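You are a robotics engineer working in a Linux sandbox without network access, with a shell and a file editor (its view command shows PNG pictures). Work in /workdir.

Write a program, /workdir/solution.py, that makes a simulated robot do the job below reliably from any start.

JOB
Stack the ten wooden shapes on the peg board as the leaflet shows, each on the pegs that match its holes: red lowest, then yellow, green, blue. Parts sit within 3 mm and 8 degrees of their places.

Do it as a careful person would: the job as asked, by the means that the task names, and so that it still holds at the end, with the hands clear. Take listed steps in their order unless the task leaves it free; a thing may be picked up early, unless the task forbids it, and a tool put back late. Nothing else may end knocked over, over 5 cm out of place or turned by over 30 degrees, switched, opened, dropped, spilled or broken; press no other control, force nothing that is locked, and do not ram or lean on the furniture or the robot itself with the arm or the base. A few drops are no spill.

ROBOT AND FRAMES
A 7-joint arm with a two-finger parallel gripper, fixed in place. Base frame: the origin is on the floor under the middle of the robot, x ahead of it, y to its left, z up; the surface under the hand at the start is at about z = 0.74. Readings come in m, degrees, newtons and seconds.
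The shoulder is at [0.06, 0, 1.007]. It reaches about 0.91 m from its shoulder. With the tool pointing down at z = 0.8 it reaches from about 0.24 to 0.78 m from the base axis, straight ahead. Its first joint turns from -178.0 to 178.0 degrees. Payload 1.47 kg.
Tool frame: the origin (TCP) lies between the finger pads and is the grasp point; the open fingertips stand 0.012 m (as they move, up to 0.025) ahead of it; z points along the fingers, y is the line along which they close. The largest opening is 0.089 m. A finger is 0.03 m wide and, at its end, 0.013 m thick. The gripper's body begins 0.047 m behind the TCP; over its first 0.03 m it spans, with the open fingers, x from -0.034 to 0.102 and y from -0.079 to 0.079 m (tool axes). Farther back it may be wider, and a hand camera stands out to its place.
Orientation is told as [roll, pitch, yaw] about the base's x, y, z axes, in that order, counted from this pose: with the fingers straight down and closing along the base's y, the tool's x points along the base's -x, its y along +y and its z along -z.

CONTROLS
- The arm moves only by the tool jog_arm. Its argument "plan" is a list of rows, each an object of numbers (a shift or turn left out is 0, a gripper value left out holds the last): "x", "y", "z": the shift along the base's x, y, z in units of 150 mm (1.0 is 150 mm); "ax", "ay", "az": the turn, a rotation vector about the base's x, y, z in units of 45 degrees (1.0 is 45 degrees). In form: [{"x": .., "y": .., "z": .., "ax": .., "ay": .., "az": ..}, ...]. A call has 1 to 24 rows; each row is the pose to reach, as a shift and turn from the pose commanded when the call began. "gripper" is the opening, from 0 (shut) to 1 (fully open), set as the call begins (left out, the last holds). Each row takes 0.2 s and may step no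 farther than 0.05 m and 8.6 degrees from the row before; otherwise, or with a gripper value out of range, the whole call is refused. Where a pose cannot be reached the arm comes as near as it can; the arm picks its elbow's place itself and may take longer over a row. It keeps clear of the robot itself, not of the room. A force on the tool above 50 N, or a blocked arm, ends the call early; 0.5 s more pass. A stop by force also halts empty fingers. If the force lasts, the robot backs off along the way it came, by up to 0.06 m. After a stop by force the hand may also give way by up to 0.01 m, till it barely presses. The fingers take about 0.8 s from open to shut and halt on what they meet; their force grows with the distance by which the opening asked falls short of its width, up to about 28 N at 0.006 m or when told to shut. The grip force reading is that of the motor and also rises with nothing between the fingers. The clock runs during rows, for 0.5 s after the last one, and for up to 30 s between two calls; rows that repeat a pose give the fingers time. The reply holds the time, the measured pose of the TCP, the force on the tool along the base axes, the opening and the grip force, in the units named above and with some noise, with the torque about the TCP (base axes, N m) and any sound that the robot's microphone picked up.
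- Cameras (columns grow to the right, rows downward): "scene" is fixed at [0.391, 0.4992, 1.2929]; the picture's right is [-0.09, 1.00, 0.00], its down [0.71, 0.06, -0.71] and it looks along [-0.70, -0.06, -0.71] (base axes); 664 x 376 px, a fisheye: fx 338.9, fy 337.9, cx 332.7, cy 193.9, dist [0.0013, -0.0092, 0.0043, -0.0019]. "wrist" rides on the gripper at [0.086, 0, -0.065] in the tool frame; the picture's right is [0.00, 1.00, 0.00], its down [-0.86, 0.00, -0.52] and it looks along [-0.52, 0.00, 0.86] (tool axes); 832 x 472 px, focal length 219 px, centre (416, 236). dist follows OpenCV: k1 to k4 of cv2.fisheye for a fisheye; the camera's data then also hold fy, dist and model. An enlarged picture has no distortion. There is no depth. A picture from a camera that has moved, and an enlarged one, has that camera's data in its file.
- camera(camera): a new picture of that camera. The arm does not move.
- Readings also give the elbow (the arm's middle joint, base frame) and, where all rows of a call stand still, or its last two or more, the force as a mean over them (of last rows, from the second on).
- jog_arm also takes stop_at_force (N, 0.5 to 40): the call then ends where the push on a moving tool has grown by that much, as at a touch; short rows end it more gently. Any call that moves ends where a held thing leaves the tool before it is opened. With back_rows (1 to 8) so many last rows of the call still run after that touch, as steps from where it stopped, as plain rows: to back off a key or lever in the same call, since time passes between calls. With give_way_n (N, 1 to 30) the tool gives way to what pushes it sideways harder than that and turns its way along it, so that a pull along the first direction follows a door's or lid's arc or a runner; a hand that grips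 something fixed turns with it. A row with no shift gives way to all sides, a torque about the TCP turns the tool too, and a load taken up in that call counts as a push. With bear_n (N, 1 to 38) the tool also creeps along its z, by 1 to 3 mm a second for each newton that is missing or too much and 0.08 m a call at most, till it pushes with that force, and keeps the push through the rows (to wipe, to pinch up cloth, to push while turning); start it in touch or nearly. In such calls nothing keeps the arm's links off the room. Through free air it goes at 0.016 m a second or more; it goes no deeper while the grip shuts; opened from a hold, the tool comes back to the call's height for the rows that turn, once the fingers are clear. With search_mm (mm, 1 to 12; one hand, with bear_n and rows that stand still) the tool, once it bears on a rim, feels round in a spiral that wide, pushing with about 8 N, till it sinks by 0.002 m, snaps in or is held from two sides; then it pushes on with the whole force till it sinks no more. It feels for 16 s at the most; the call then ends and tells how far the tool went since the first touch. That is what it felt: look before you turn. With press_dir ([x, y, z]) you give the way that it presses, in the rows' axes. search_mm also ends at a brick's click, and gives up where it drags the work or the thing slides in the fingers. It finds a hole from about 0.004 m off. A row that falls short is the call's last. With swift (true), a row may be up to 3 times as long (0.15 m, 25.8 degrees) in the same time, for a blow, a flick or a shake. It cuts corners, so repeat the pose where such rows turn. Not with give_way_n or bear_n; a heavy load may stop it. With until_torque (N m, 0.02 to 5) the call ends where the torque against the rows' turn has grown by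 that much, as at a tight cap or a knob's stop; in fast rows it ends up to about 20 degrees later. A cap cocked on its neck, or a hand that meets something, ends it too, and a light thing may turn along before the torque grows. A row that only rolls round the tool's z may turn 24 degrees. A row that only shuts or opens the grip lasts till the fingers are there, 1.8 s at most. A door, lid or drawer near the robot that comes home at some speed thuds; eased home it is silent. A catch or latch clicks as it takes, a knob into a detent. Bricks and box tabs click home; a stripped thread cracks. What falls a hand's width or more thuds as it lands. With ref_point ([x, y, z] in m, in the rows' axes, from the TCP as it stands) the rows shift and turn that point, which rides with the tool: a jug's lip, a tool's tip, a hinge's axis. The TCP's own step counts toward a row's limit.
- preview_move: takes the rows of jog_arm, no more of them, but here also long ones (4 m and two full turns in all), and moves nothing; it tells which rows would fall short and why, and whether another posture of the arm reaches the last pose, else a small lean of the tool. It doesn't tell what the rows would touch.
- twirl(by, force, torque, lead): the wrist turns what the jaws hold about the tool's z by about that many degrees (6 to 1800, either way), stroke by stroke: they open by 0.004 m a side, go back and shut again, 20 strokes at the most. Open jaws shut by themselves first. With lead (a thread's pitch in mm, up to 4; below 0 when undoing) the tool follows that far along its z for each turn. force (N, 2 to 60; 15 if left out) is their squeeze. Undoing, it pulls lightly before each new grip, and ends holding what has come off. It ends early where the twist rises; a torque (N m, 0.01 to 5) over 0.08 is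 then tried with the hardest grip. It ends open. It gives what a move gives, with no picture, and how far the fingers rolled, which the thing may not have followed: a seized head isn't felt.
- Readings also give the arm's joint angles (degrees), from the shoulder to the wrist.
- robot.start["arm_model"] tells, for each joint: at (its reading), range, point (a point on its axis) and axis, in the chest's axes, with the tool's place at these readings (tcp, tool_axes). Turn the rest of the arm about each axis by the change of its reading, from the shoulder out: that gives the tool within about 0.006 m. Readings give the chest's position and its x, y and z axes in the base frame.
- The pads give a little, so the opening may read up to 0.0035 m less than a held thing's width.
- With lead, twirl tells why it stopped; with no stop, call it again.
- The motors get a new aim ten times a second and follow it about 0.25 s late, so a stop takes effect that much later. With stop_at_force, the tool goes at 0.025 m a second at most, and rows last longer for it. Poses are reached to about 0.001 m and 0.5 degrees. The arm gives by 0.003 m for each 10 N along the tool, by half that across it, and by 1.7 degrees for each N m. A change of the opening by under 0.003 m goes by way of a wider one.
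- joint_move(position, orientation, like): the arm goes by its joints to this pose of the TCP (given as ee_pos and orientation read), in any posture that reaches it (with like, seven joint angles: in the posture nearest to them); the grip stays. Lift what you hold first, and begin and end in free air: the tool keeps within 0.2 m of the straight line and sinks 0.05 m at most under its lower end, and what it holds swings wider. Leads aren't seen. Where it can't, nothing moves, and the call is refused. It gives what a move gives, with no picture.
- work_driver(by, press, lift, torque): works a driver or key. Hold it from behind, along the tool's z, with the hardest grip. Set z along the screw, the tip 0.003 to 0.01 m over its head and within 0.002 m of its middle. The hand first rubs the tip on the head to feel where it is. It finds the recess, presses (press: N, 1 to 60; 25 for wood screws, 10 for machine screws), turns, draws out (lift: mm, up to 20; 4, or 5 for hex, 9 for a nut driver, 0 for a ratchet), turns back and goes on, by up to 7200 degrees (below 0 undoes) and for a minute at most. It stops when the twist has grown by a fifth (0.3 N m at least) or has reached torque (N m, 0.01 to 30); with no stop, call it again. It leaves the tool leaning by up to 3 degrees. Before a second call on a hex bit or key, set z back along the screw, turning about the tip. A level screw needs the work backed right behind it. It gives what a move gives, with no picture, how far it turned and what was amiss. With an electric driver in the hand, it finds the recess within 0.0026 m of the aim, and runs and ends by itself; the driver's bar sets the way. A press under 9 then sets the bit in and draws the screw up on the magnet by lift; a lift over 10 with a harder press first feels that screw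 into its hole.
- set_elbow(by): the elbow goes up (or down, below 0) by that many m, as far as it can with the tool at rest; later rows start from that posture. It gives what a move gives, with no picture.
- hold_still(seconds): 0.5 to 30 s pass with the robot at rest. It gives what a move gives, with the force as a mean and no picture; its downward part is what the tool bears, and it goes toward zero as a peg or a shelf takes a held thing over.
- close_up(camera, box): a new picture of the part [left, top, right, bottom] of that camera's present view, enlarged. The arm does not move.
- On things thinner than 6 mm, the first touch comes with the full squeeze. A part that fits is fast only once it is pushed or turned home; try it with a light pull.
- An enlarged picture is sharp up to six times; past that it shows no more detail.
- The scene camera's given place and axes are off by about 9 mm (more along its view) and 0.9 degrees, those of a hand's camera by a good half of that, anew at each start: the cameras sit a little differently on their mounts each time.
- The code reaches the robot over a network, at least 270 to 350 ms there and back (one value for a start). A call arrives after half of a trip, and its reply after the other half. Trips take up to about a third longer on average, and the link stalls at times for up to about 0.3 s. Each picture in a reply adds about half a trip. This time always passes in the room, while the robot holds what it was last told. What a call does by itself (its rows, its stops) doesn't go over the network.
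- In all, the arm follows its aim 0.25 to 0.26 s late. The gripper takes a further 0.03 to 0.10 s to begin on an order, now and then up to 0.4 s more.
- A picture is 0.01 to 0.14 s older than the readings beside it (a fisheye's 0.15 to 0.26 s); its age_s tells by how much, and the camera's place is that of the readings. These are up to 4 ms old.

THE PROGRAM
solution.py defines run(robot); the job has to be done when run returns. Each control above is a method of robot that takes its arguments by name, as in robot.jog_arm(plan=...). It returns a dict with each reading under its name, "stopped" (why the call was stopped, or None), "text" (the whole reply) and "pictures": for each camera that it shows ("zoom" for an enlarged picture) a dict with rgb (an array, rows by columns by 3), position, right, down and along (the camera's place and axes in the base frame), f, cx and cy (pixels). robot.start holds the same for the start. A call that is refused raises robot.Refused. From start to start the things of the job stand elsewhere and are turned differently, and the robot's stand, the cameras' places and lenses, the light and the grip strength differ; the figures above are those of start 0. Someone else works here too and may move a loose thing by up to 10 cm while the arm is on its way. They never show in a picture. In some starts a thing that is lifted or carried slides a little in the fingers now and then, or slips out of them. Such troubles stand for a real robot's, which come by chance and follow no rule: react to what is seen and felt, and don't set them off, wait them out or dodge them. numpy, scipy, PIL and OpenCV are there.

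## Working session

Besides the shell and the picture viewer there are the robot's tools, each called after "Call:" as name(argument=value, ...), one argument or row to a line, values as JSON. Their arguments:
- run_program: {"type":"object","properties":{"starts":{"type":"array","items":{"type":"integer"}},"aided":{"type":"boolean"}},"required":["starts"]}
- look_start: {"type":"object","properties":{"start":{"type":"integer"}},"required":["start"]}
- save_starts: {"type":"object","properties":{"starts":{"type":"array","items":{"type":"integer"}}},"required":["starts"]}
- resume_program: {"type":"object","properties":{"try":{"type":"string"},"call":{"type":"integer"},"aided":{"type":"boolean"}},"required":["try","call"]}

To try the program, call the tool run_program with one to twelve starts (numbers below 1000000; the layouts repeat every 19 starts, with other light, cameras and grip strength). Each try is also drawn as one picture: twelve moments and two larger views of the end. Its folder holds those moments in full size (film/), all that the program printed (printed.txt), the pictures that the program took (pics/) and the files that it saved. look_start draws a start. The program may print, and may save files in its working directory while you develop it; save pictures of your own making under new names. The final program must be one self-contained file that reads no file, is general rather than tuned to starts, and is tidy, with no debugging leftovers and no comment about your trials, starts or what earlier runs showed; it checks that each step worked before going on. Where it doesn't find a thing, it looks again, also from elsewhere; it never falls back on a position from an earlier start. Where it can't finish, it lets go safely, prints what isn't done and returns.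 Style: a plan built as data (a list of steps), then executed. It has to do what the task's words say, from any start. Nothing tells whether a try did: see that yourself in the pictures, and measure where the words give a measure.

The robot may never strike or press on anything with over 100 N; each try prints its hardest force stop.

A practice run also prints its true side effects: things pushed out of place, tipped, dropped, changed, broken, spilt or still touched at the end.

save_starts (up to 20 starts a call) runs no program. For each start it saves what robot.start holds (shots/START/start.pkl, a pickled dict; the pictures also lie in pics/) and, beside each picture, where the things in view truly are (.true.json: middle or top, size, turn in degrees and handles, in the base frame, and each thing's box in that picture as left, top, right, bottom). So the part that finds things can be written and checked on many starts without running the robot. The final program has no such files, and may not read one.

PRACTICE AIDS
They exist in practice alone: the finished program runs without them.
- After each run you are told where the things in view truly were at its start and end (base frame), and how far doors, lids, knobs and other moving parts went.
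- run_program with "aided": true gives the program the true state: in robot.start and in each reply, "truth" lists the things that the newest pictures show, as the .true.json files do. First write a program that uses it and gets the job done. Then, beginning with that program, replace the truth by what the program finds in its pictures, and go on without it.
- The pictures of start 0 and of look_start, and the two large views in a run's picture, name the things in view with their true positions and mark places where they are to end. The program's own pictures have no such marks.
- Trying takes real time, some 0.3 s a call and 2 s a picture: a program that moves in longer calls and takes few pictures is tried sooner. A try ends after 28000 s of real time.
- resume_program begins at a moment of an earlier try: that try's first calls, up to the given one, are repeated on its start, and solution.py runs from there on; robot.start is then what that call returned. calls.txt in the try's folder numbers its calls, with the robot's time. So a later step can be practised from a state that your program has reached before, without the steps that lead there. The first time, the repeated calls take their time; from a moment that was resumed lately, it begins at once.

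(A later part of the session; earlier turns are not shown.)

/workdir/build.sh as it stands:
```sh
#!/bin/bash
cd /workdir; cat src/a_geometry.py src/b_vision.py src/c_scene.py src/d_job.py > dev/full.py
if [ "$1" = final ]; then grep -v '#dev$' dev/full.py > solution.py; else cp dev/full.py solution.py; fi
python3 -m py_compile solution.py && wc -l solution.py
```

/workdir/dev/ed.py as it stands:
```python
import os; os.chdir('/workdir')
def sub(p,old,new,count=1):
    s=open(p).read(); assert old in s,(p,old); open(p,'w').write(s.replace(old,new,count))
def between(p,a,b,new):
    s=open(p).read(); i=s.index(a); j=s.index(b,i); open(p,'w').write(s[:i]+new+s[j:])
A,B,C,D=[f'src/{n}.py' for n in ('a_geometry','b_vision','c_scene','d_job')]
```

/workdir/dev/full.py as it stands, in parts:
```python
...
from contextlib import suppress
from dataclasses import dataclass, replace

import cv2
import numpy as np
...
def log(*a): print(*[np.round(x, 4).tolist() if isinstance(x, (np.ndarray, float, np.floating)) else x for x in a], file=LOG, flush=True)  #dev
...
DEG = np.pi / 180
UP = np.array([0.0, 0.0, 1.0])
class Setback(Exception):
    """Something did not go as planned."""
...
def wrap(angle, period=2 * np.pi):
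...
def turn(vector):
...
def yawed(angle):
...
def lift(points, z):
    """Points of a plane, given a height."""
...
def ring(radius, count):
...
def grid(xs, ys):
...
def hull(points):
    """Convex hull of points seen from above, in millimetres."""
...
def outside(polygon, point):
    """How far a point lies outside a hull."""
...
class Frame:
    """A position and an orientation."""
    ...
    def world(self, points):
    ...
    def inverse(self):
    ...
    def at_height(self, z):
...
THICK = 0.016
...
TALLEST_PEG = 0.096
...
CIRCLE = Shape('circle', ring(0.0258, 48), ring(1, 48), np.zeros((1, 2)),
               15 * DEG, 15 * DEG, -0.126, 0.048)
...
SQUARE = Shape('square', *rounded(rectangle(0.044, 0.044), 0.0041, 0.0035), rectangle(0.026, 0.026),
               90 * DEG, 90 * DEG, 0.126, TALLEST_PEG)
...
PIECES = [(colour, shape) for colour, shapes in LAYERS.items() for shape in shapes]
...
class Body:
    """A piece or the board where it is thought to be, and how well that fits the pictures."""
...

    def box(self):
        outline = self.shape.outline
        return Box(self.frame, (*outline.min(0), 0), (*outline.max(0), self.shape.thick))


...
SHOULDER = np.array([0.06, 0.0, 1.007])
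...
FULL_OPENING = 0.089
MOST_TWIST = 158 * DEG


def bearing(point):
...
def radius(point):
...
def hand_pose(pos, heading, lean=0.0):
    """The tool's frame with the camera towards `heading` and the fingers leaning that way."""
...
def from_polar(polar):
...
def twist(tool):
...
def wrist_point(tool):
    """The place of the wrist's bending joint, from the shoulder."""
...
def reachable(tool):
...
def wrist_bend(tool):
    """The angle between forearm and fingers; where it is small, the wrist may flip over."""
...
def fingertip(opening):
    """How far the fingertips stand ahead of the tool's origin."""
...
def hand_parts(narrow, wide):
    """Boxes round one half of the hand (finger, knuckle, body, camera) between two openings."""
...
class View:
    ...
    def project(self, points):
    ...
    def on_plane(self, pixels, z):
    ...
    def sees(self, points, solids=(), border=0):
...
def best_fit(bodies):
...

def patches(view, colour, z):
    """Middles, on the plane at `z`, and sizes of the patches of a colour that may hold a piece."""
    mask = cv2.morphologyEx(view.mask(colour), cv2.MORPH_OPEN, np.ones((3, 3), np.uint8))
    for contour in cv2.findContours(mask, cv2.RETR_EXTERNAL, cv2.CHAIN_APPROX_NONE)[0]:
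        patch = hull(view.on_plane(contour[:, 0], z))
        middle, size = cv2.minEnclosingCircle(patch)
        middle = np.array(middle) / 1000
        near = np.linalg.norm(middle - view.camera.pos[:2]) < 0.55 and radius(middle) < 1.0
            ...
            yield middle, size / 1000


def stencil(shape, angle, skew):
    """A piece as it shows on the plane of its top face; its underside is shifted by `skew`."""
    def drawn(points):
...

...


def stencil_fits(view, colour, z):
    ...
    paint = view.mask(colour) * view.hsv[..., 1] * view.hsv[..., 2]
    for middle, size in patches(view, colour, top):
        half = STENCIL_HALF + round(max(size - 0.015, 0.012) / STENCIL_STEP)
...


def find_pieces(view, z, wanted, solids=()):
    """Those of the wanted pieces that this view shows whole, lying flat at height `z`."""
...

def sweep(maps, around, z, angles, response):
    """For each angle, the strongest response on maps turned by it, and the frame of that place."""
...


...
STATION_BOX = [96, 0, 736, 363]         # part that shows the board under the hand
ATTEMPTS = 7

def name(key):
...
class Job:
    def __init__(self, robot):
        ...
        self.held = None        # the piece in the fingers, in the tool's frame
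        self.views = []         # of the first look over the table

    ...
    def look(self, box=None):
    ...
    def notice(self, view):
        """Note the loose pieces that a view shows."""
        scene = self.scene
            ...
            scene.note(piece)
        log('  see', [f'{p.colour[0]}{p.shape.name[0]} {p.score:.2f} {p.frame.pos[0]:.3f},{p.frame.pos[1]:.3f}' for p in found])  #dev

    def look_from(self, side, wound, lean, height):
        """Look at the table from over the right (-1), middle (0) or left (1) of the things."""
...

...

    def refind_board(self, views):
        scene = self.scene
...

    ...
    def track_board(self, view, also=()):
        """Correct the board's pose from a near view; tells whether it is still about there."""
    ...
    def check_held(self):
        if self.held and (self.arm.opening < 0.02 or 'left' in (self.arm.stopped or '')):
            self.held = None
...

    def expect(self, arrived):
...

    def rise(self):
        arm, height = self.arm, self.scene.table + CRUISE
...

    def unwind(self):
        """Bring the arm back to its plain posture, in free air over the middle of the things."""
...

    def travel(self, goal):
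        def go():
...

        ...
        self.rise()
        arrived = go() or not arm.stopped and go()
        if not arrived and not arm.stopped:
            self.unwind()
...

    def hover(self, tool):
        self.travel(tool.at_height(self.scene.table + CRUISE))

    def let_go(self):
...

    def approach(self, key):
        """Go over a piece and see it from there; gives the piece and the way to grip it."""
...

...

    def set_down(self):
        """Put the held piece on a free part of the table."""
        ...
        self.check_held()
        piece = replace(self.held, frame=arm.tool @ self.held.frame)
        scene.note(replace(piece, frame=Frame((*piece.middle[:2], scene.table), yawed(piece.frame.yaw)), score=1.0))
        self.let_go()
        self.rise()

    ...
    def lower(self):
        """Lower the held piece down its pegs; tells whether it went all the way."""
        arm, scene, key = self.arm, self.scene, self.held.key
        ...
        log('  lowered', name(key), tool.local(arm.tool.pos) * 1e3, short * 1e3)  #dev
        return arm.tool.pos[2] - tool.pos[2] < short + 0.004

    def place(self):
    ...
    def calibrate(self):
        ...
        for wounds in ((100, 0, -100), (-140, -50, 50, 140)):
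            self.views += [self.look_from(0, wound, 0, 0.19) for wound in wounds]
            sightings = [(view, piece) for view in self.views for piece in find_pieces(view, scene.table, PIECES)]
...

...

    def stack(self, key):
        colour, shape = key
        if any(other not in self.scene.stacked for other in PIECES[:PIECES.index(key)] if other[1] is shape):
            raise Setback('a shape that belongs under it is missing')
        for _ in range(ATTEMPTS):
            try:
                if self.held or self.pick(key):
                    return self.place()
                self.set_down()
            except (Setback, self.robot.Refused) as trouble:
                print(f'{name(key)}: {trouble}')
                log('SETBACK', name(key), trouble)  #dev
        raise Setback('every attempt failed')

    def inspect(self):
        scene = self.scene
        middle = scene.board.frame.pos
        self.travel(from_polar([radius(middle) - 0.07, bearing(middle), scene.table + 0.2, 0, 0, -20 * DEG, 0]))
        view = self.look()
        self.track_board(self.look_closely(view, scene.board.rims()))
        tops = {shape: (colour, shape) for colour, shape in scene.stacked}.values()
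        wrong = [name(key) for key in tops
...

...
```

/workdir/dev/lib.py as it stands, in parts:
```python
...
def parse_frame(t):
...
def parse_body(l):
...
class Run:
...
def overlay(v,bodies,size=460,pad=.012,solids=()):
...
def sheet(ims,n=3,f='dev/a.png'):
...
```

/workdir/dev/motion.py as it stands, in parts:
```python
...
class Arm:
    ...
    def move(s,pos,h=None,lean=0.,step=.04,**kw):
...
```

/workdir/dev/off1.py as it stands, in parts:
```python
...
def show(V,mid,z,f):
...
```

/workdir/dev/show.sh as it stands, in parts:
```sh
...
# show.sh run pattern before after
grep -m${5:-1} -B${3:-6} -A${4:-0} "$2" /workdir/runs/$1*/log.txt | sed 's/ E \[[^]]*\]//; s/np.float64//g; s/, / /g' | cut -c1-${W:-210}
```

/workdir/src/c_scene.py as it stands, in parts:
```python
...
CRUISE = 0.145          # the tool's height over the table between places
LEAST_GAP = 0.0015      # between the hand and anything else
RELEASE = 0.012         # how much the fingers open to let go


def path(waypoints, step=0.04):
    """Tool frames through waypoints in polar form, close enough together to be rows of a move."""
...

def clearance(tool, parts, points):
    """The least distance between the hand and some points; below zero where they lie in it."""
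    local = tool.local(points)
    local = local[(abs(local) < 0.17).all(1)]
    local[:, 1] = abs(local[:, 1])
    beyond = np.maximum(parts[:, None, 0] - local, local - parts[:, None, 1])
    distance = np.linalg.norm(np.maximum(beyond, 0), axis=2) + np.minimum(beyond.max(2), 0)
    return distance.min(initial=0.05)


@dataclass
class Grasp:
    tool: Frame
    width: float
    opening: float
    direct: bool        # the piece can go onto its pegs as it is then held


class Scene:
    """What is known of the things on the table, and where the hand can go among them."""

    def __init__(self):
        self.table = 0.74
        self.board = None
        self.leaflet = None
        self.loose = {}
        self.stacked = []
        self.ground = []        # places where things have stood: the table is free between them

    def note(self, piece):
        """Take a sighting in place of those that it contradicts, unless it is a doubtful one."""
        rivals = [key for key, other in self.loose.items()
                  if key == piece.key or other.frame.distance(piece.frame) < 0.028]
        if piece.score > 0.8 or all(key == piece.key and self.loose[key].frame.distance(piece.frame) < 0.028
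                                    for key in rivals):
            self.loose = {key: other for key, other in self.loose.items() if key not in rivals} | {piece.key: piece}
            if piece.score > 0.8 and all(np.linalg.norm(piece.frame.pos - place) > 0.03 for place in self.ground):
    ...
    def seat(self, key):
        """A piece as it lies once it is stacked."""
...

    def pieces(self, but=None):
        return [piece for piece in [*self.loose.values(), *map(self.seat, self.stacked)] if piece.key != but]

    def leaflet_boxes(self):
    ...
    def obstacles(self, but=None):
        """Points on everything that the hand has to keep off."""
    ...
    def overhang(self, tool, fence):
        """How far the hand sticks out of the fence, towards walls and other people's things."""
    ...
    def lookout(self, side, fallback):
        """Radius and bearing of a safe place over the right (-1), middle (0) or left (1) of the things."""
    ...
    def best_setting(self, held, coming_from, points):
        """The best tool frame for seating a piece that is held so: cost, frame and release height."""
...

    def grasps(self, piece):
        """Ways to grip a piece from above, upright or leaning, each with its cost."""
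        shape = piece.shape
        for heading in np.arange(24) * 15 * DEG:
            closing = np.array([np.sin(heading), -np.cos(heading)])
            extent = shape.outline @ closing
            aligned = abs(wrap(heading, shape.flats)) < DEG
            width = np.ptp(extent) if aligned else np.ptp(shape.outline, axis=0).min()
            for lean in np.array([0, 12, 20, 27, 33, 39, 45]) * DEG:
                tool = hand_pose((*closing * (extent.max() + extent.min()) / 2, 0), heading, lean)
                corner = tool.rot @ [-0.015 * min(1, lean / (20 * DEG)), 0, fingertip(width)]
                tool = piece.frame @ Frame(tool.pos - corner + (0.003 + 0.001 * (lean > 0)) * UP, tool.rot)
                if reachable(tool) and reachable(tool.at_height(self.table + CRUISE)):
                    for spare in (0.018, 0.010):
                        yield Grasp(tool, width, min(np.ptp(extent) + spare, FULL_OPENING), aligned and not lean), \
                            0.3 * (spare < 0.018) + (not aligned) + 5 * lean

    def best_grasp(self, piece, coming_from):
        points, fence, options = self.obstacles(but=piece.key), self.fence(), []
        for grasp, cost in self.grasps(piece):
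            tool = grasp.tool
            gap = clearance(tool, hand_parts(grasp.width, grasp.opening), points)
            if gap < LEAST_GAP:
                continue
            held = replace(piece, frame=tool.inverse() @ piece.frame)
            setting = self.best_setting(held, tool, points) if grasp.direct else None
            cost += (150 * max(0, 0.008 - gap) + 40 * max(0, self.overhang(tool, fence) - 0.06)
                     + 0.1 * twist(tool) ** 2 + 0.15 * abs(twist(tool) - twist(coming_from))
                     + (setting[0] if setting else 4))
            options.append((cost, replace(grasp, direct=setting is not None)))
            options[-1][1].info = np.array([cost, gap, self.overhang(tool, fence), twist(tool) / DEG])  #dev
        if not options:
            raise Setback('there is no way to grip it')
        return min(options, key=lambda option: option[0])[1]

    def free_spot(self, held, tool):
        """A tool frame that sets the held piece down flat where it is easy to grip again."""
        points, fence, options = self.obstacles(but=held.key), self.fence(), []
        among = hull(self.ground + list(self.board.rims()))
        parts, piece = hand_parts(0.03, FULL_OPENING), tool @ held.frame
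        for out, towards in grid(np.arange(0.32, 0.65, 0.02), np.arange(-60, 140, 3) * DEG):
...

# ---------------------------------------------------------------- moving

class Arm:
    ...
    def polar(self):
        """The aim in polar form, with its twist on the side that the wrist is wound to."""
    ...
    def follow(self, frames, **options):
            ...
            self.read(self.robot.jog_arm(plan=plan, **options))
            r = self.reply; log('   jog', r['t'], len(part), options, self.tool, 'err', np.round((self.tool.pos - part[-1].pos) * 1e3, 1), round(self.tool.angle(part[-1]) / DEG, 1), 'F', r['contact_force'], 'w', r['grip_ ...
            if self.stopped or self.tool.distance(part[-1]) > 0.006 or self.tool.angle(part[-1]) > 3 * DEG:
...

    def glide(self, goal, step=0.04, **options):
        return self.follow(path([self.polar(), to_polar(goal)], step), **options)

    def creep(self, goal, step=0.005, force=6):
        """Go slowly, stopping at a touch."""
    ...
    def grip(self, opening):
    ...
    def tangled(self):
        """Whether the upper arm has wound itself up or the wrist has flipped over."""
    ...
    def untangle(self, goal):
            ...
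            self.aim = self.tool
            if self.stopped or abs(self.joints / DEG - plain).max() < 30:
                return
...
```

```bash
cd /workdir && cat > dev/e2.py <<'E'
from ed import *
sub(A,'from dataclasses import dataclass, replace\n','from dataclasses import dataclass, replace\nfrom itertools import chain, product\n')
sub(A,'''    def box(self):
''','''    def facing(self, point):
        """The same body, with that face as its top which is turned to a point."""
        over = self.frame.local(point)[2] > self.shape.thick / 2
        return self if over else replace(self, frame=self.frame @ Frame(self.shape.thick * UP, np.diag([-1, 1, -1])))

    def box(self):
''')
sub(A,'MOST_TWIST = 158 * DEG\n','MOST_TWIST = 158 * DEG\nCAMERA = np.array([0.086, 0.0, -0.065])     # in the tool\'s frame\n')

# --- vision
between(B,'def patches(','def stencil(','''def patches(view, colour, z, explained=()):
    """Patches of a colour that may hold a piece: their outlines, and middles and sizes on the plane at `z`."""
    mask = view.mask(colour)
    for piece in explained:
        rims = piece.rims() + 0.05 * (piece.rims() - piece.middle)
        if piece.colour == colour and view.camera.local(rims)[:, 2].min() > 0.03:
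            cv2.fillConvexPoly(mask, cv2.convexHull(np.int32(np.round(view.project(rims)))), 0)
    mask = cv2.morphologyEx(mask, cv2.MORPH_OPEN, np.ones((3, 3), np.uint8))
    if explained:
        mask = cv2.morphologyEx(mask, cv2.MORPH_CLOSE, np.ones((13, 13), np.uint8))    # across pegs
    for contour in cv2.findContours(mask, cv2.RETR_EXTERNAL, cv2.CHAIN_APPROX_NONE)[0]:
        patch = hull(view.on_plane(contour[:, 0], z))
        middle, size = cv2.minEnclosingCircle(patch)
        middle = np.array(middle) / 1000
        near = np.linalg.norm(middle - view.camera.pos[:2]) < 0.55 and radius(middle) < 1.0
        if near and len(contour) >= 20 and cv2.contourArea(patch) > 500 and size < 100:
            yield contour[:, 0], middle, size / 1000


''')
sub(B,'for middle, size in patches(','for _, middle, size in patches(')
sub(B,'def sweep(','''def fit_outlines(key, sightings):
    """The pose, level or not, in which a piece best fills the outlines that several views show."""
    solid, directions = Body(*key, Frame(-THICK / 2 * UP)), ring(1, 24).T
    corners, normal, pull = solid.rims(), np.zeros((3, 3)), np.zeros(3)
    for view, outline in sightings:
        ray = view.camera.rot @ [*((outline.min(0) + outline.max(0)) / 2 - view.centre), view.focal]
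        aside = np.eye(3) - np.outer(ray, ray) / (ray @ ray)
        normal, pull = normal + aside, pull + aside @ view.camera.pos
    middle = np.linalg.solve(normal, pull)
    extents = [(view, (outline @ directions).max(0), view.camera.local(middle)[2] / view.focal)
               for view, outline in sightings]

    def errors(x):
        """Millimetres by which the piece overshoots the outlines; that counts less, as parts may be hidden."""
        points = corners @ turn(x[3:]).T + x[:3]
        over = np.concatenate([((view.project(points) @ directions).max(0) - extent) * scale
                               for view, extent, scale in extents])
        return 1000 * np.minimum(over, 0.6 * over)

    starts = [np.r_[middle, rotation] for rotation in Rotation.random(500, 0).as_rotvec()]
    fits = [least_squares(errors, start, loss='cauchy', x_scale=[1e-3] * 3 + [0.04] * 3, max_nfev=30)
            for start in sorted(starts, key=lambda x: abs(errors(x)).sum())[:8]]
    best = min(fits, key=lambda fit: fit.cost)
    frame = Frame(best.x[:3], turn(best.x[3:])) @ solid.frame
    return Body(*key, frame, np.mean(1 / (1 + (best.fun / 1.5) ** 2))).facing(middle + UP)


def sweep(''')

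# --- scene
between(C,'def clearance(','class Scene:','''def clearance(tool, parts, points):
    """The least distance between hand or wrist and some points; below zero where they lie in it."""
    wrist = np.linalg.norm(points - SHOULDER - wrist_point(tool), axis=1).min(initial=1.0) - 0.065
    local = tool.local(points)
    local = local[(abs(local) < 0.17).all(1)]
    local[:, 1] = abs(local[:, 1])
    beyond = np.maximum(parts[:, None, 0] - local, local - parts[:, None, 1])
    distance = np.linalg.norm(np.maximum(beyond, 0), axis=2) + np.minimum(beyond.max(2), 0)
    return min(wrist, distance.min(initial=0.05))


def lowest(tool, parts):
    """The height of the hand's lowest corner."""
    x, y, z = tool.rot[2]
    return tool.pos[2] + (parts * [x, -abs(y), z]).min(1).sum(1).min()


def laying(held, parts):
    """The tool's frame that lays a held piece on the origin, as flat as the hand can lean."""
    tool = min((hand_pose(np.zeros(3), 0, lean) for lean in np.arange(-20, LEANS[-1] + 1) * DEG),
               key=lambda tool: (tool @ held.frame).tilt)
    bottom = min(tool.world(held.rims())[:, 2].min(), lowest(tool, parts) - 0.001)
    return Frame((*-tool.world(held.middle)[:2], -bottom), tool.rot)


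@dataclass
class Grasp:
    tool: Frame
    before: Frame       # where the fingers are still clear of the piece
    width: float
    opening: float
    direct: bool        # the piece can go onto its pegs as it is then held
    cost: float


''')
sub(C,'''RELEASE = 0.012         # how much the fingers open to let go
''','''RELEASE = 0.012         # how much the fingers open to let go
SQUEEZE = 0.008         # how much narrower than a piece they are told to close
LEANS = (0, 12, 20, 27, 33, 39, 45, 52)     # degrees from upright at which the hand may grip
''')
sub(C,'''    def pieces(self, but=None):''','''    def lies_flat(self, piece):
        return piece.frame.tilt < 8 * DEG and abs(piece.middle[2] - self.table - THICK / 2) < 0.004

    def pieces(self, but=None):''')
between(C,'    def grasps(self, piece):','# ---------------------------------------------------------------- moving','''    def grasps(self, piece):
        """Ways to grip a piece by its rim that the arm can reach."""
        shape, flat = piece.shape, self.lies_flat(piece)
        for heading in np.arange(24) * 15 * DEG:
            closing = np.array([np.sin(heading), -np.cos(heading)])
            across = piece.frame.rot[:, :2] @ closing
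            if abs(across[2]) > 0.55:
                continue
            back = (UP - across[2] * across) / np.sqrt(1 - across[2] ** 2)
            extent = shape.outline @ closing
            ends = [shape.outline[abs(extent - end) < 2e-4].mean(0) for end in (extent.min(), extent.max())]
            contact = piece.frame.world(np.r_[np.mean(ends, 0), THICK / 2])
            standoff = ((piece.rims() - contact) @ back).max() + 0.014
            aligned = abs(wrap(heading, shape.flats)) < DEG
            width = np.ptp(extent) if aligned else np.ptp(shape.outline, axis=0).min()
            for lean, shallow in product(np.array(LEANS) * DEG, (False, True)):
                rot = np.c_[np.cross(back, across), across, -back] @ turn([0, lean, 0])
                corner = rot @ [-0.015 * min(1, lean / (20 * DEG)), 0, fingertip(width)]
                tool = Frame(contact - corner - (0 if shallow else 0.004 if lean else 0.005) * back, rot)
                if reachable(tool) and reachable(tool.at_height(self.table + CRUISE)):
                    for spare in (0.018, 0.010):
                        yield Grasp(tool, Frame(tool.pos + standoff * back, rot), width,
                                    min(np.ptp(extent) + spare, FULL_OPENING),
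                                    flat and aligned and not lean and not shallow,
                                    0.3 * (spare < 0.018) + (not aligned) + 1.5 * shallow
                                    + 5 * lean + 2 * abs(across[2]))

    def best_grasp(self, piece, coming_from):
        points, fence, options = self.obstacles(but=piece.key), self.fence(), []
        for grasp in self.grasps(piece):
            tool, parts = grasp.tool, hand_parts(grasp.width, grasp.opening)
            gap = min(clearance(tool, parts, points), clearance(grasp.before, parts, points))
            if min(gap, lowest(tool, parts) - self.table) < LEAST_GAP:
                continue
            held = replace(piece, frame=tool.inverse() @ piece.frame)
            setting = self.best_setting(held, tool, points) if grasp.direct else None
            cost = (grasp.cost + 150 * max(0, 0.008 - gap) + 40 * max(0, self.overhang(tool, fence) - 0.06)
                    + 0.1 * twist(tool) ** 2 + 0.15 * abs(twist(tool) - twist(coming_from))
                    + (setting[0] if setting else 4))
            options.append(replace(grasp, direct=setting is not None, cost=cost))
            options[-1].info = np.array([cost, gap, self.overhang(tool, fence), twist(tool) / DEG])  #dev
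        if not options:
            raise Setback('there is no way to grip it')
        return min(options, key=lambda grasp: grasp.cost)

    def free_spot(self, held, tool):
        """A tool frame that sets the held piece down where it is easy to grip again."""
        points, fence, options = self.obstacles(but=held.key), self.fence(), []
        among = hull(self.ground + list(self.board.rims()))
        parts = hand_parts(0.03, FULL_OPENING)
        over = laying(held, parts)
        for out, towards in grid(np.arange(0.32, 0.65, 0.02), np.arange(-60, 140, 3) * DEG):
            place = (*(SHOULDER + yawed(towards) @ [out, 0, 0])[:2], self.table)
            room = np.linalg.norm(points[:, :2] - place[:2], axis=1).min()
            if room < 0.042 or outside(among, place) > -0.01:
                continue
            for wound in np.arange(-3, 4) * 30 * DEG:
                goal = Frame(place, yawed(towards + twist(tool) + wound)) @ over
                gap = clearance(goal, parts, points)
                if gap > LEAST_GAP and reachable(goal) and reachable(goal.at_height(self.table + CRUISE)):
                    options.append((100 * max(0, 0.075 - room) + 100 * max(0, 0.01 - gap)
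                                    + 30 * max(0, self.overhang(goal, fence) - 0.06)
                                    + 6 * max(0, 35 * DEG - wrist_bend(goal))
                                    + goal.distance(tool) + 0.1 * abs(wound), goal))
        if not options:
            raise Setback('there is no free place to set it down')
        return min(options, key=lambda option: option[0])[1]


''')
sub(C,'if self.stopped or abs(self.joints / DEG - plain).max() < 30:','if self.stopped or not self.tangled():')
sub(C,"'w', r['grip_width'],","'w', r['grip_width'], r['finger_force'],")
sub(C,'''    def glide(self, goal''','''    def persist(self, move):
        """Make a move, and once more if it fell short without touching anything."""
        return move() or not self.stopped and move()

    def glide(self, goal''')

# --- job
sub(D,'''        self.views = []  ''','''        self.empty = 0.0        # the opening below which the fingers have lost it
        self.views = []  ''')
between(D,'    def look_from(','    def refind_board','''    def look_from(self, spot, wound, lean, height):
        """Look at the table from over a spot, given by its radius and bearing."""
        self.travel(from_polar(np.r_[spot, self.scene.table + height, wound * DEG, 0, -lean * DEG, 0]))
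        return self.notice(self.look())

    def look_round(self):
        """Views of the table from one place after another."""
        for side, wound, lean in ((0, 0, 37), (-1, 0, 37), (1, 0, 37), (1, 90, 15), (0, 150, 15),
                                  (-1, 90, 15), (0, -90, 15), (0, -150, 15), (1, -90, 15)):
            yield self.look_from(self.scene.lookout(side, self.arm.tool.pos), wound, lean, 0.24)

    def strays(self, view, key):
        """Outlines and places of patches of a piece's colour that no other known thing explains."""
        scene, z = self.scene, self.scene.table + 0.02
        return [(outline, np.r_[middle, z])
                for outline, middle, _ in patches(view, key[0], z, [scene.board, *scene.pieces(but=key)])
                if outside(scene.fence(), middle) < 0.2 and view.sees(lift(middle[None], z), scene.leaflet_boxes())]

    def examine(self, key, place):
        """See from three sides how a piece lies at a place; None if it is not there."""
        scene, sightings = self.scene, []
        spot = place + 0.2 * (np.mean(scene.ground, 0) - place)
        first = 100 if self.arm.polar()[3] > 0 else -100
        views = [self.look_from((np.clip(radius(spot), 0.3, 0.58), bearing(spot)), wound, 0, 0.17)
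                 for wound in (first, 0, -first)]
        for view in views:
            self.track_board(view)
        for view in views:
            near = [outline for outline, middle in self.strays(view, key) if np.linalg.norm(middle - place) < 0.1]
            if near:
                sightings.append((view, max(near, key=cv2.contourArea)))
        if len(sightings) < 2:
            return None
        fits = [fit_outlines(other, sightings) for other in PIECES if other[0] == key[0] and other not in scene.stacked]
        piece = best_fit(fits)
        log('  examine', place, len(sightings), fits, round(piece.frame.tilt / DEG), piece.middle)  #dev
        plausible = scene.table < piece.middle[2] < scene.table + 0.13
        return piece if piece.key == key and piece.score > 0.6 and plausible else None

    def search(self, key):
        """Find a piece that may have been moved or have fallen, and may lie in any way."""
        scene, examined = self.scene, []
        for view in chain([self.notice(self.look())], self.look_round()):
            places = [scene.loose[key].middle] if key in scene.loose else [p for _, p in self.strays(view, key)]
            for place in sorted(places, key=lambda place: np.linalg.norm(place - self.arm.tool.pos)):
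                if all(np.linalg.norm(place - other) > 0.03 for other in examined):
                    examined.append(place)
                    piece = self.examine(key, place) or scene.loose.get(key)
                    if piece:
                        return piece
            if key in scene.loose:
                return scene.loose[key]
        raise Setback('it is nowhere to be seen')

''')
sub(D,'''"""Note the loose pieces that a view shows."""''','''"""Note the loose pieces that a view shows lying flat; gives the view back."""''')
sub(D,'''for p in found])  #dev
''','''for p in found])  #dev
        return view
''')
sub(D,"self.arm.opening < 0.02 or","self.arm.opening < self.empty or")
between(D,'    def rise(self):','    def unwind','''    def safe_height(self, tool):
        """The height at which the hand, turned like this, and what it holds clear the pegs."""
        hang = -(self.held.rims() @ tool.rot[2]).min() if self.held else 0.0
        return self.scene.table + max(CRUISE, TALLEST_PEG + 0.012 + hang)

    def rise(self):
        arm, height = self.arm, self.safe_height(self.arm.aim)
        if arm.aim.pos[2] < height - 0.003:
            self.expect(arm.persist(lambda: arm.glide(arm.aim.at_height(height), 0.015)))

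''')
sub(D,'arrived = go() or not arm.stopped and go()','arrived = arm.persist(go)')
sub(D,'''            arrived = go()
''','''            arrived = arm.persist(go)
''')
sub(D,'''        self.travel(tool.at_height(self.scene.table + CRUISE))
''','''        height = max(self.safe_height(tool), self.safe_height(self.arm.aim), tool.pos[2] + 0.02)
        self.travel(tool.at_height(height))
''')
between(D,'    def approach(self, key):','    def set_down(self):','''    def approach(self, key, doubtful):
        """Go over a piece and see from there how it lies."""
        scene = self.scene
        self.rise()
        if self.arm.opening < 0.05:
            self.arm.grip(0.065)
        for _ in range(4):
            expected = scene.loose[key] if key in scene.loose and not doubtful else self.search(key)
            scene.loose.pop(key, None)
            if not scene.lies_flat(expected):
                return expected
            expected = scene.levelled(expected)
            self.hover(scene.best_grasp(expected, self.arm.aim).tool)
            self.notice(self.look())
            if key in scene.loose and scene.loose[key].frame.distance(expected.frame) < 0.03:
                return scene.loose.pop(key)
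            if doubtful and key not in scene.loose:
                return expected
        raise Setback('it is not where it was seen')

    def pick(self, piece):
        """Grip a piece and lift it; tells whether it can be stacked as it is held."""
        arm = self.arm
        grasp = self.scene.best_grasp(piece, arm.aim)
        log('  pick', piece, grasp.tool, grasp.width, grasp.opening, grasp.direct, grasp.info)  #dev
        arm.grip(grasp.opening)
        self.hover(grasp.before)
        self.expect(arm.creep(grasp.before, 0.02))
        self.expect(arm.creep(grasp.tool))
        arm.grip(grasp.width - SQUEEZE)
        self.empty = grasp.width - 0.7 * SQUEEZE
        if not self.empty < arm.opening < (grasp.width + 0.004 if grasp.direct else grasp.opening):
            arm.grip(grasp.opening)
            raise Setback('the fingers did not close on it')
        self.held = replace(piece, frame=grasp.tool.inverse() @ piece.frame).facing(CAMERA)
        self.rise()
        return grasp.direct

''')
sub(C,'''    def pieces(self, but=None):''','''    def levelled(self, piece):
        """A piece as it would lie flat on the table."""
        frame = piece.facing(piece.middle + UP).frame
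        return replace(piece, frame=Frame((*piece.middle[:2], self.table), yawed(frame.yaw)))

    def pieces(self, but=None):''')
sub(D,'''        piece = replace(self.held, frame=arm.tool @ self.held.frame)
        scene.note(replace(piece, frame=Frame((*piece.middle[:2], scene.table), yawed(piece.frame.yaw)), score=1.0))
''','''        scene.note(scene.levelled(replace(self.held, frame=arm.tool @ self.held.frame, score=1.0)))
''')
sub(D,'"""Lower the held piece down its pegs; tells whether it went all the way."""','"""Lower the held piece down its pegs; tells whether it went far enough to be let go."""')
sub(D,'< short + 0.004\n','< max(short + 0.004, 0.013)\n')
sub(D,'''self.views += [self.look_from(0, wound, 0, 0.19) for wound in wounds]''','''self.views += [self.look_from(scene.lookout(0, self.arm.tool.pos), wound, 0, 0.19) for wound in wounds]''')
between(D,'    def stack(self, key):','    def inspect','''    def stack(self, key):
        scene, doubtful = self.scene, False
        if any(other not in scene.stacked for other in PIECES[:PIECES.index(key)] if other[1] is key[1]):
            raise Setback('a shape that belongs under it is missing')
        for _ in range(ATTEMPTS):
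            try:
                if not self.held:
                    piece = self.approach(key, doubtful)
                    if piece.frame.distance(scene.seat(key).frame) < 0.004 and piece.frame.tilt < 6 * DEG:
                        return scene.stacked.append(key)
                    if not self.pick(piece):
                        self.set_down()
                        continue
                return self.place()
            except (Setback, self.robot.Refused) as trouble:
                doubtful = True
                print(f'{name(key)}: {trouble}')
                log('SETBACK', name(key), trouble)  #dev
        raise Setback('every attempt failed')

''')
sub(D,'ATTEMPTS = 7','ATTEMPTS = 10')
E
PYTHONPATH=dev python3 dev/e2.py && ./build.sh && cd dev && python3 t.py >/dev/null 2>&1; cat > t.py <<'E'
from lib import *
def scene_of(r,n):
    s=Scene(); s.table=r.table
    s.leaflet=parse_frame(re.search('<.*>',[l for l in r.log if l.startswith('leaflet')][0])[0])
    s.board=parse_body([l for l in r.log if l.startswith('  board')][0])
    for i in range(7):
        for p in find_pieces(r.view(i),s.table,PIECES): s.note(p)
    for k in PIECES[:n]: s.loose.pop(k,None); s.stacked.append(k)
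    return s
ims=[]
for name_,n,key,idx in (('013_start48',3,('red',SQUARE),[23,24,25,26,27,28]),('013_start35',0,('red',CIRCLE),[10,11,12,13,14,15])):
    r=Run(name_); j=Job.__new__(Job); j.scene=s=scene_of(r,n); s.loose.pop(key,None)
    S=[]
    for i in idx:
        v=r.view(i); st=j.strays(v,key); print(i,[p.round(3).tolist() for o,p in st])
        if len(st)==1: S.append((v,st[0][0]))
    for sub_ in (S[:2],S[:3],S[-3:]):
        t=time.time(); fits=[fit_outlines(k,sub_) for k in PIECES[:4]]; b=best_fit(fits)
        print([round(f.score,2) for f in fits],b,b.middle,round(b.frame.tilt/DEG),round(time.time()-t,1))
    t=time.time(); g=s.best_grasp(b,S[0][0].tool); print(g.tool,g.before,g.info,g.opening,round(time.time()-t,1))
    held=replace(b,frame=g.tool.inverse()@b.frame).facing(CAMERA); goal=s.free_spot(held,g.tool); print(goal,(goal@held.frame).tilt/DEG,round(time.time()-t,1))
    ims+=[overlay(v,[b.facing(v.camera.pos)],300) for v,o in S[:4]]
sheet(ims,4)
E
python3 t.py 2>&1 | sed 's/np.float64//g' | cut -c1-220
```

```text
1480 solution.py
23 [[0.242, 0.582, 0.76]]
24 [[0.248, 0.594, 0.76]]
25 [[0.246, 0.598, 0.76]]
26 [[0.256, 0.592, 0.76], [-0.172, 0.867, 0.76]]
27 [[-0.166, 0.866, 0.76]]
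28 [[0.25, 0.596, 0.76]]
[(0.52), (0.72), (0.63), (0.84)] red square <[255.9, 583.2, 764.2] [-86.9, 1.4, 66.1]> s=0.84 [] [0.249 0.586 0.765] 87 1.5
[(0.4), (0.61), (0.57), (0.82)] red square <[256.1, 583.7, 764.5] [-86.1, 0.7, 66.1]> s=0.82 [] [0.249 0.587 0.765] 86 2.0
[(0.64), (0.65), (0.65), (0.67)] red square <[238.3, 598.0, 758.3] [-91.4, -1.6, -113.5]> s=0.67 [] [0.246 0.595 0.758] 89 2.6
<[245.8, 595.2, 775.3] [-178.4, 0.0, 156.5]> <[246.2, 596.3, 815.6] [-178.4, 0.0, 156.5]> [ 5.495  0.003 -0.016 83.849] 0.062200000000000005 1.1
<[301.5, 591.3, 772.4] [180.0, -52.0, 152.8]> 36.61879802662773 2.3
10 [[0.101, 0.592, 0.76]]
11 [[0.097, 0.592, 0.76]]
12 [[0.094, 0.597, 0.76]]
13 [[0.101, 0.593, 0.76]]
14 [[0.102, 0.594, 0.76]]
15 [[0.098, 0.594, 0.76]]
[(0.93), (0.63), (0.61), (0.59)] red circle <[101.0, 586.6, 756.8] [35.3, -31.5, -128.2]> s=0.93 [] [0.099 0.592 0.762] 46 1.6
[(0.83), (0.59), (0.57), (0.49)] red circle <[101.0, 586.6, 757.3] [-28.8, -38.5, -32.9]> s=0.83 [] [0.099 0.592 0.763] 47 2.1
[(0.91), (0.66), (0.62), (0.59)] red circle <[101.3, 587.0, 756.5] [-12.5, -44.5, -55.2]> s=0.91 [] [0.1   0.593 0.762] 46 1.9
<[95.8, 592.2, 779.0] [167.5, 0.0, 94.8]> <[87.6, 591.5, 815.9] [167.5, 0.0, 94.8]> [ 4.502  0.008 -0.003  8.302] 0.06960000000000001 1.1
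<[338.2, 425.1, 769.3] [180.0, -44.0, 65.3]> 0.4446157131374036 2.9
```

View /workdir/dev/a.png

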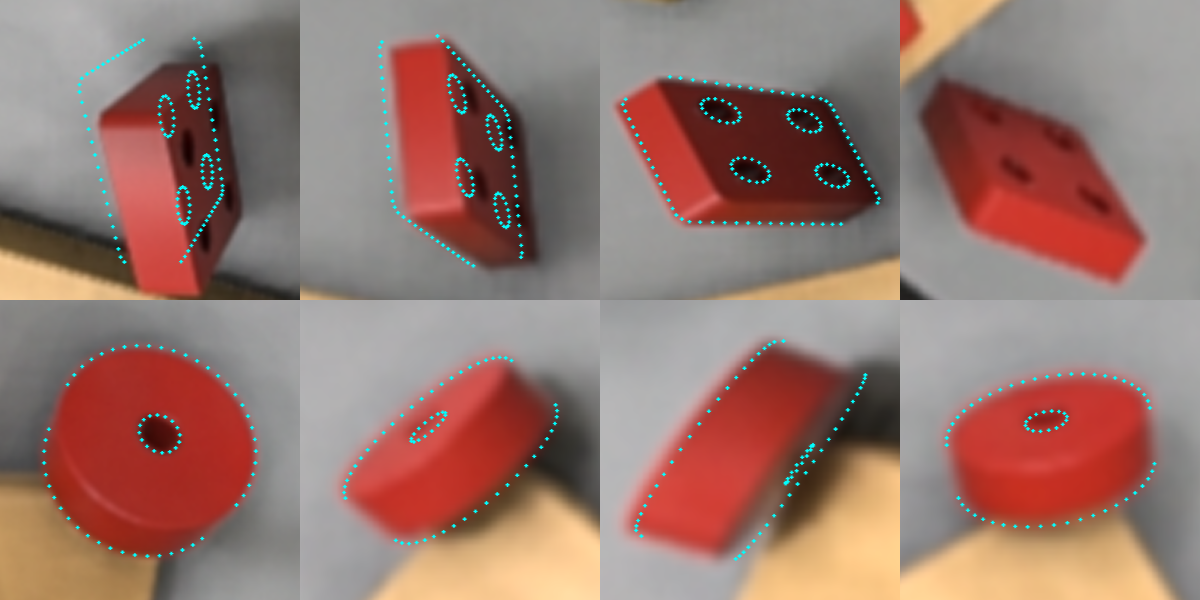

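```bash
cd /workdir && ls && wc -l src/*.py && cat build.sh && ls runs 2>/dev/null | tail -5
```

```text
__pycache__
build.sh
dev
pics
runs
shots
solution.py
src
start0
  292 src/a_geometry.py
  426 src/b_vision.py
  345 src/c_scene.py
  417 src/d_job.py
 1480 total
#!/bin/bash
cd /workdir; cat src/a_geometry.py src/b_vision.py src/c_scene.py src/d_job.py > dev/full.py
if [ "$1" = final ]; then grep -v '#dev$' dev/full.py > solution.py; else cp dev/full.py solution.py; fi
python3 -m py_compile solution.py && wc -l solution.py
013_start36
013_start37
013_start41
013_start47
013_start48
```

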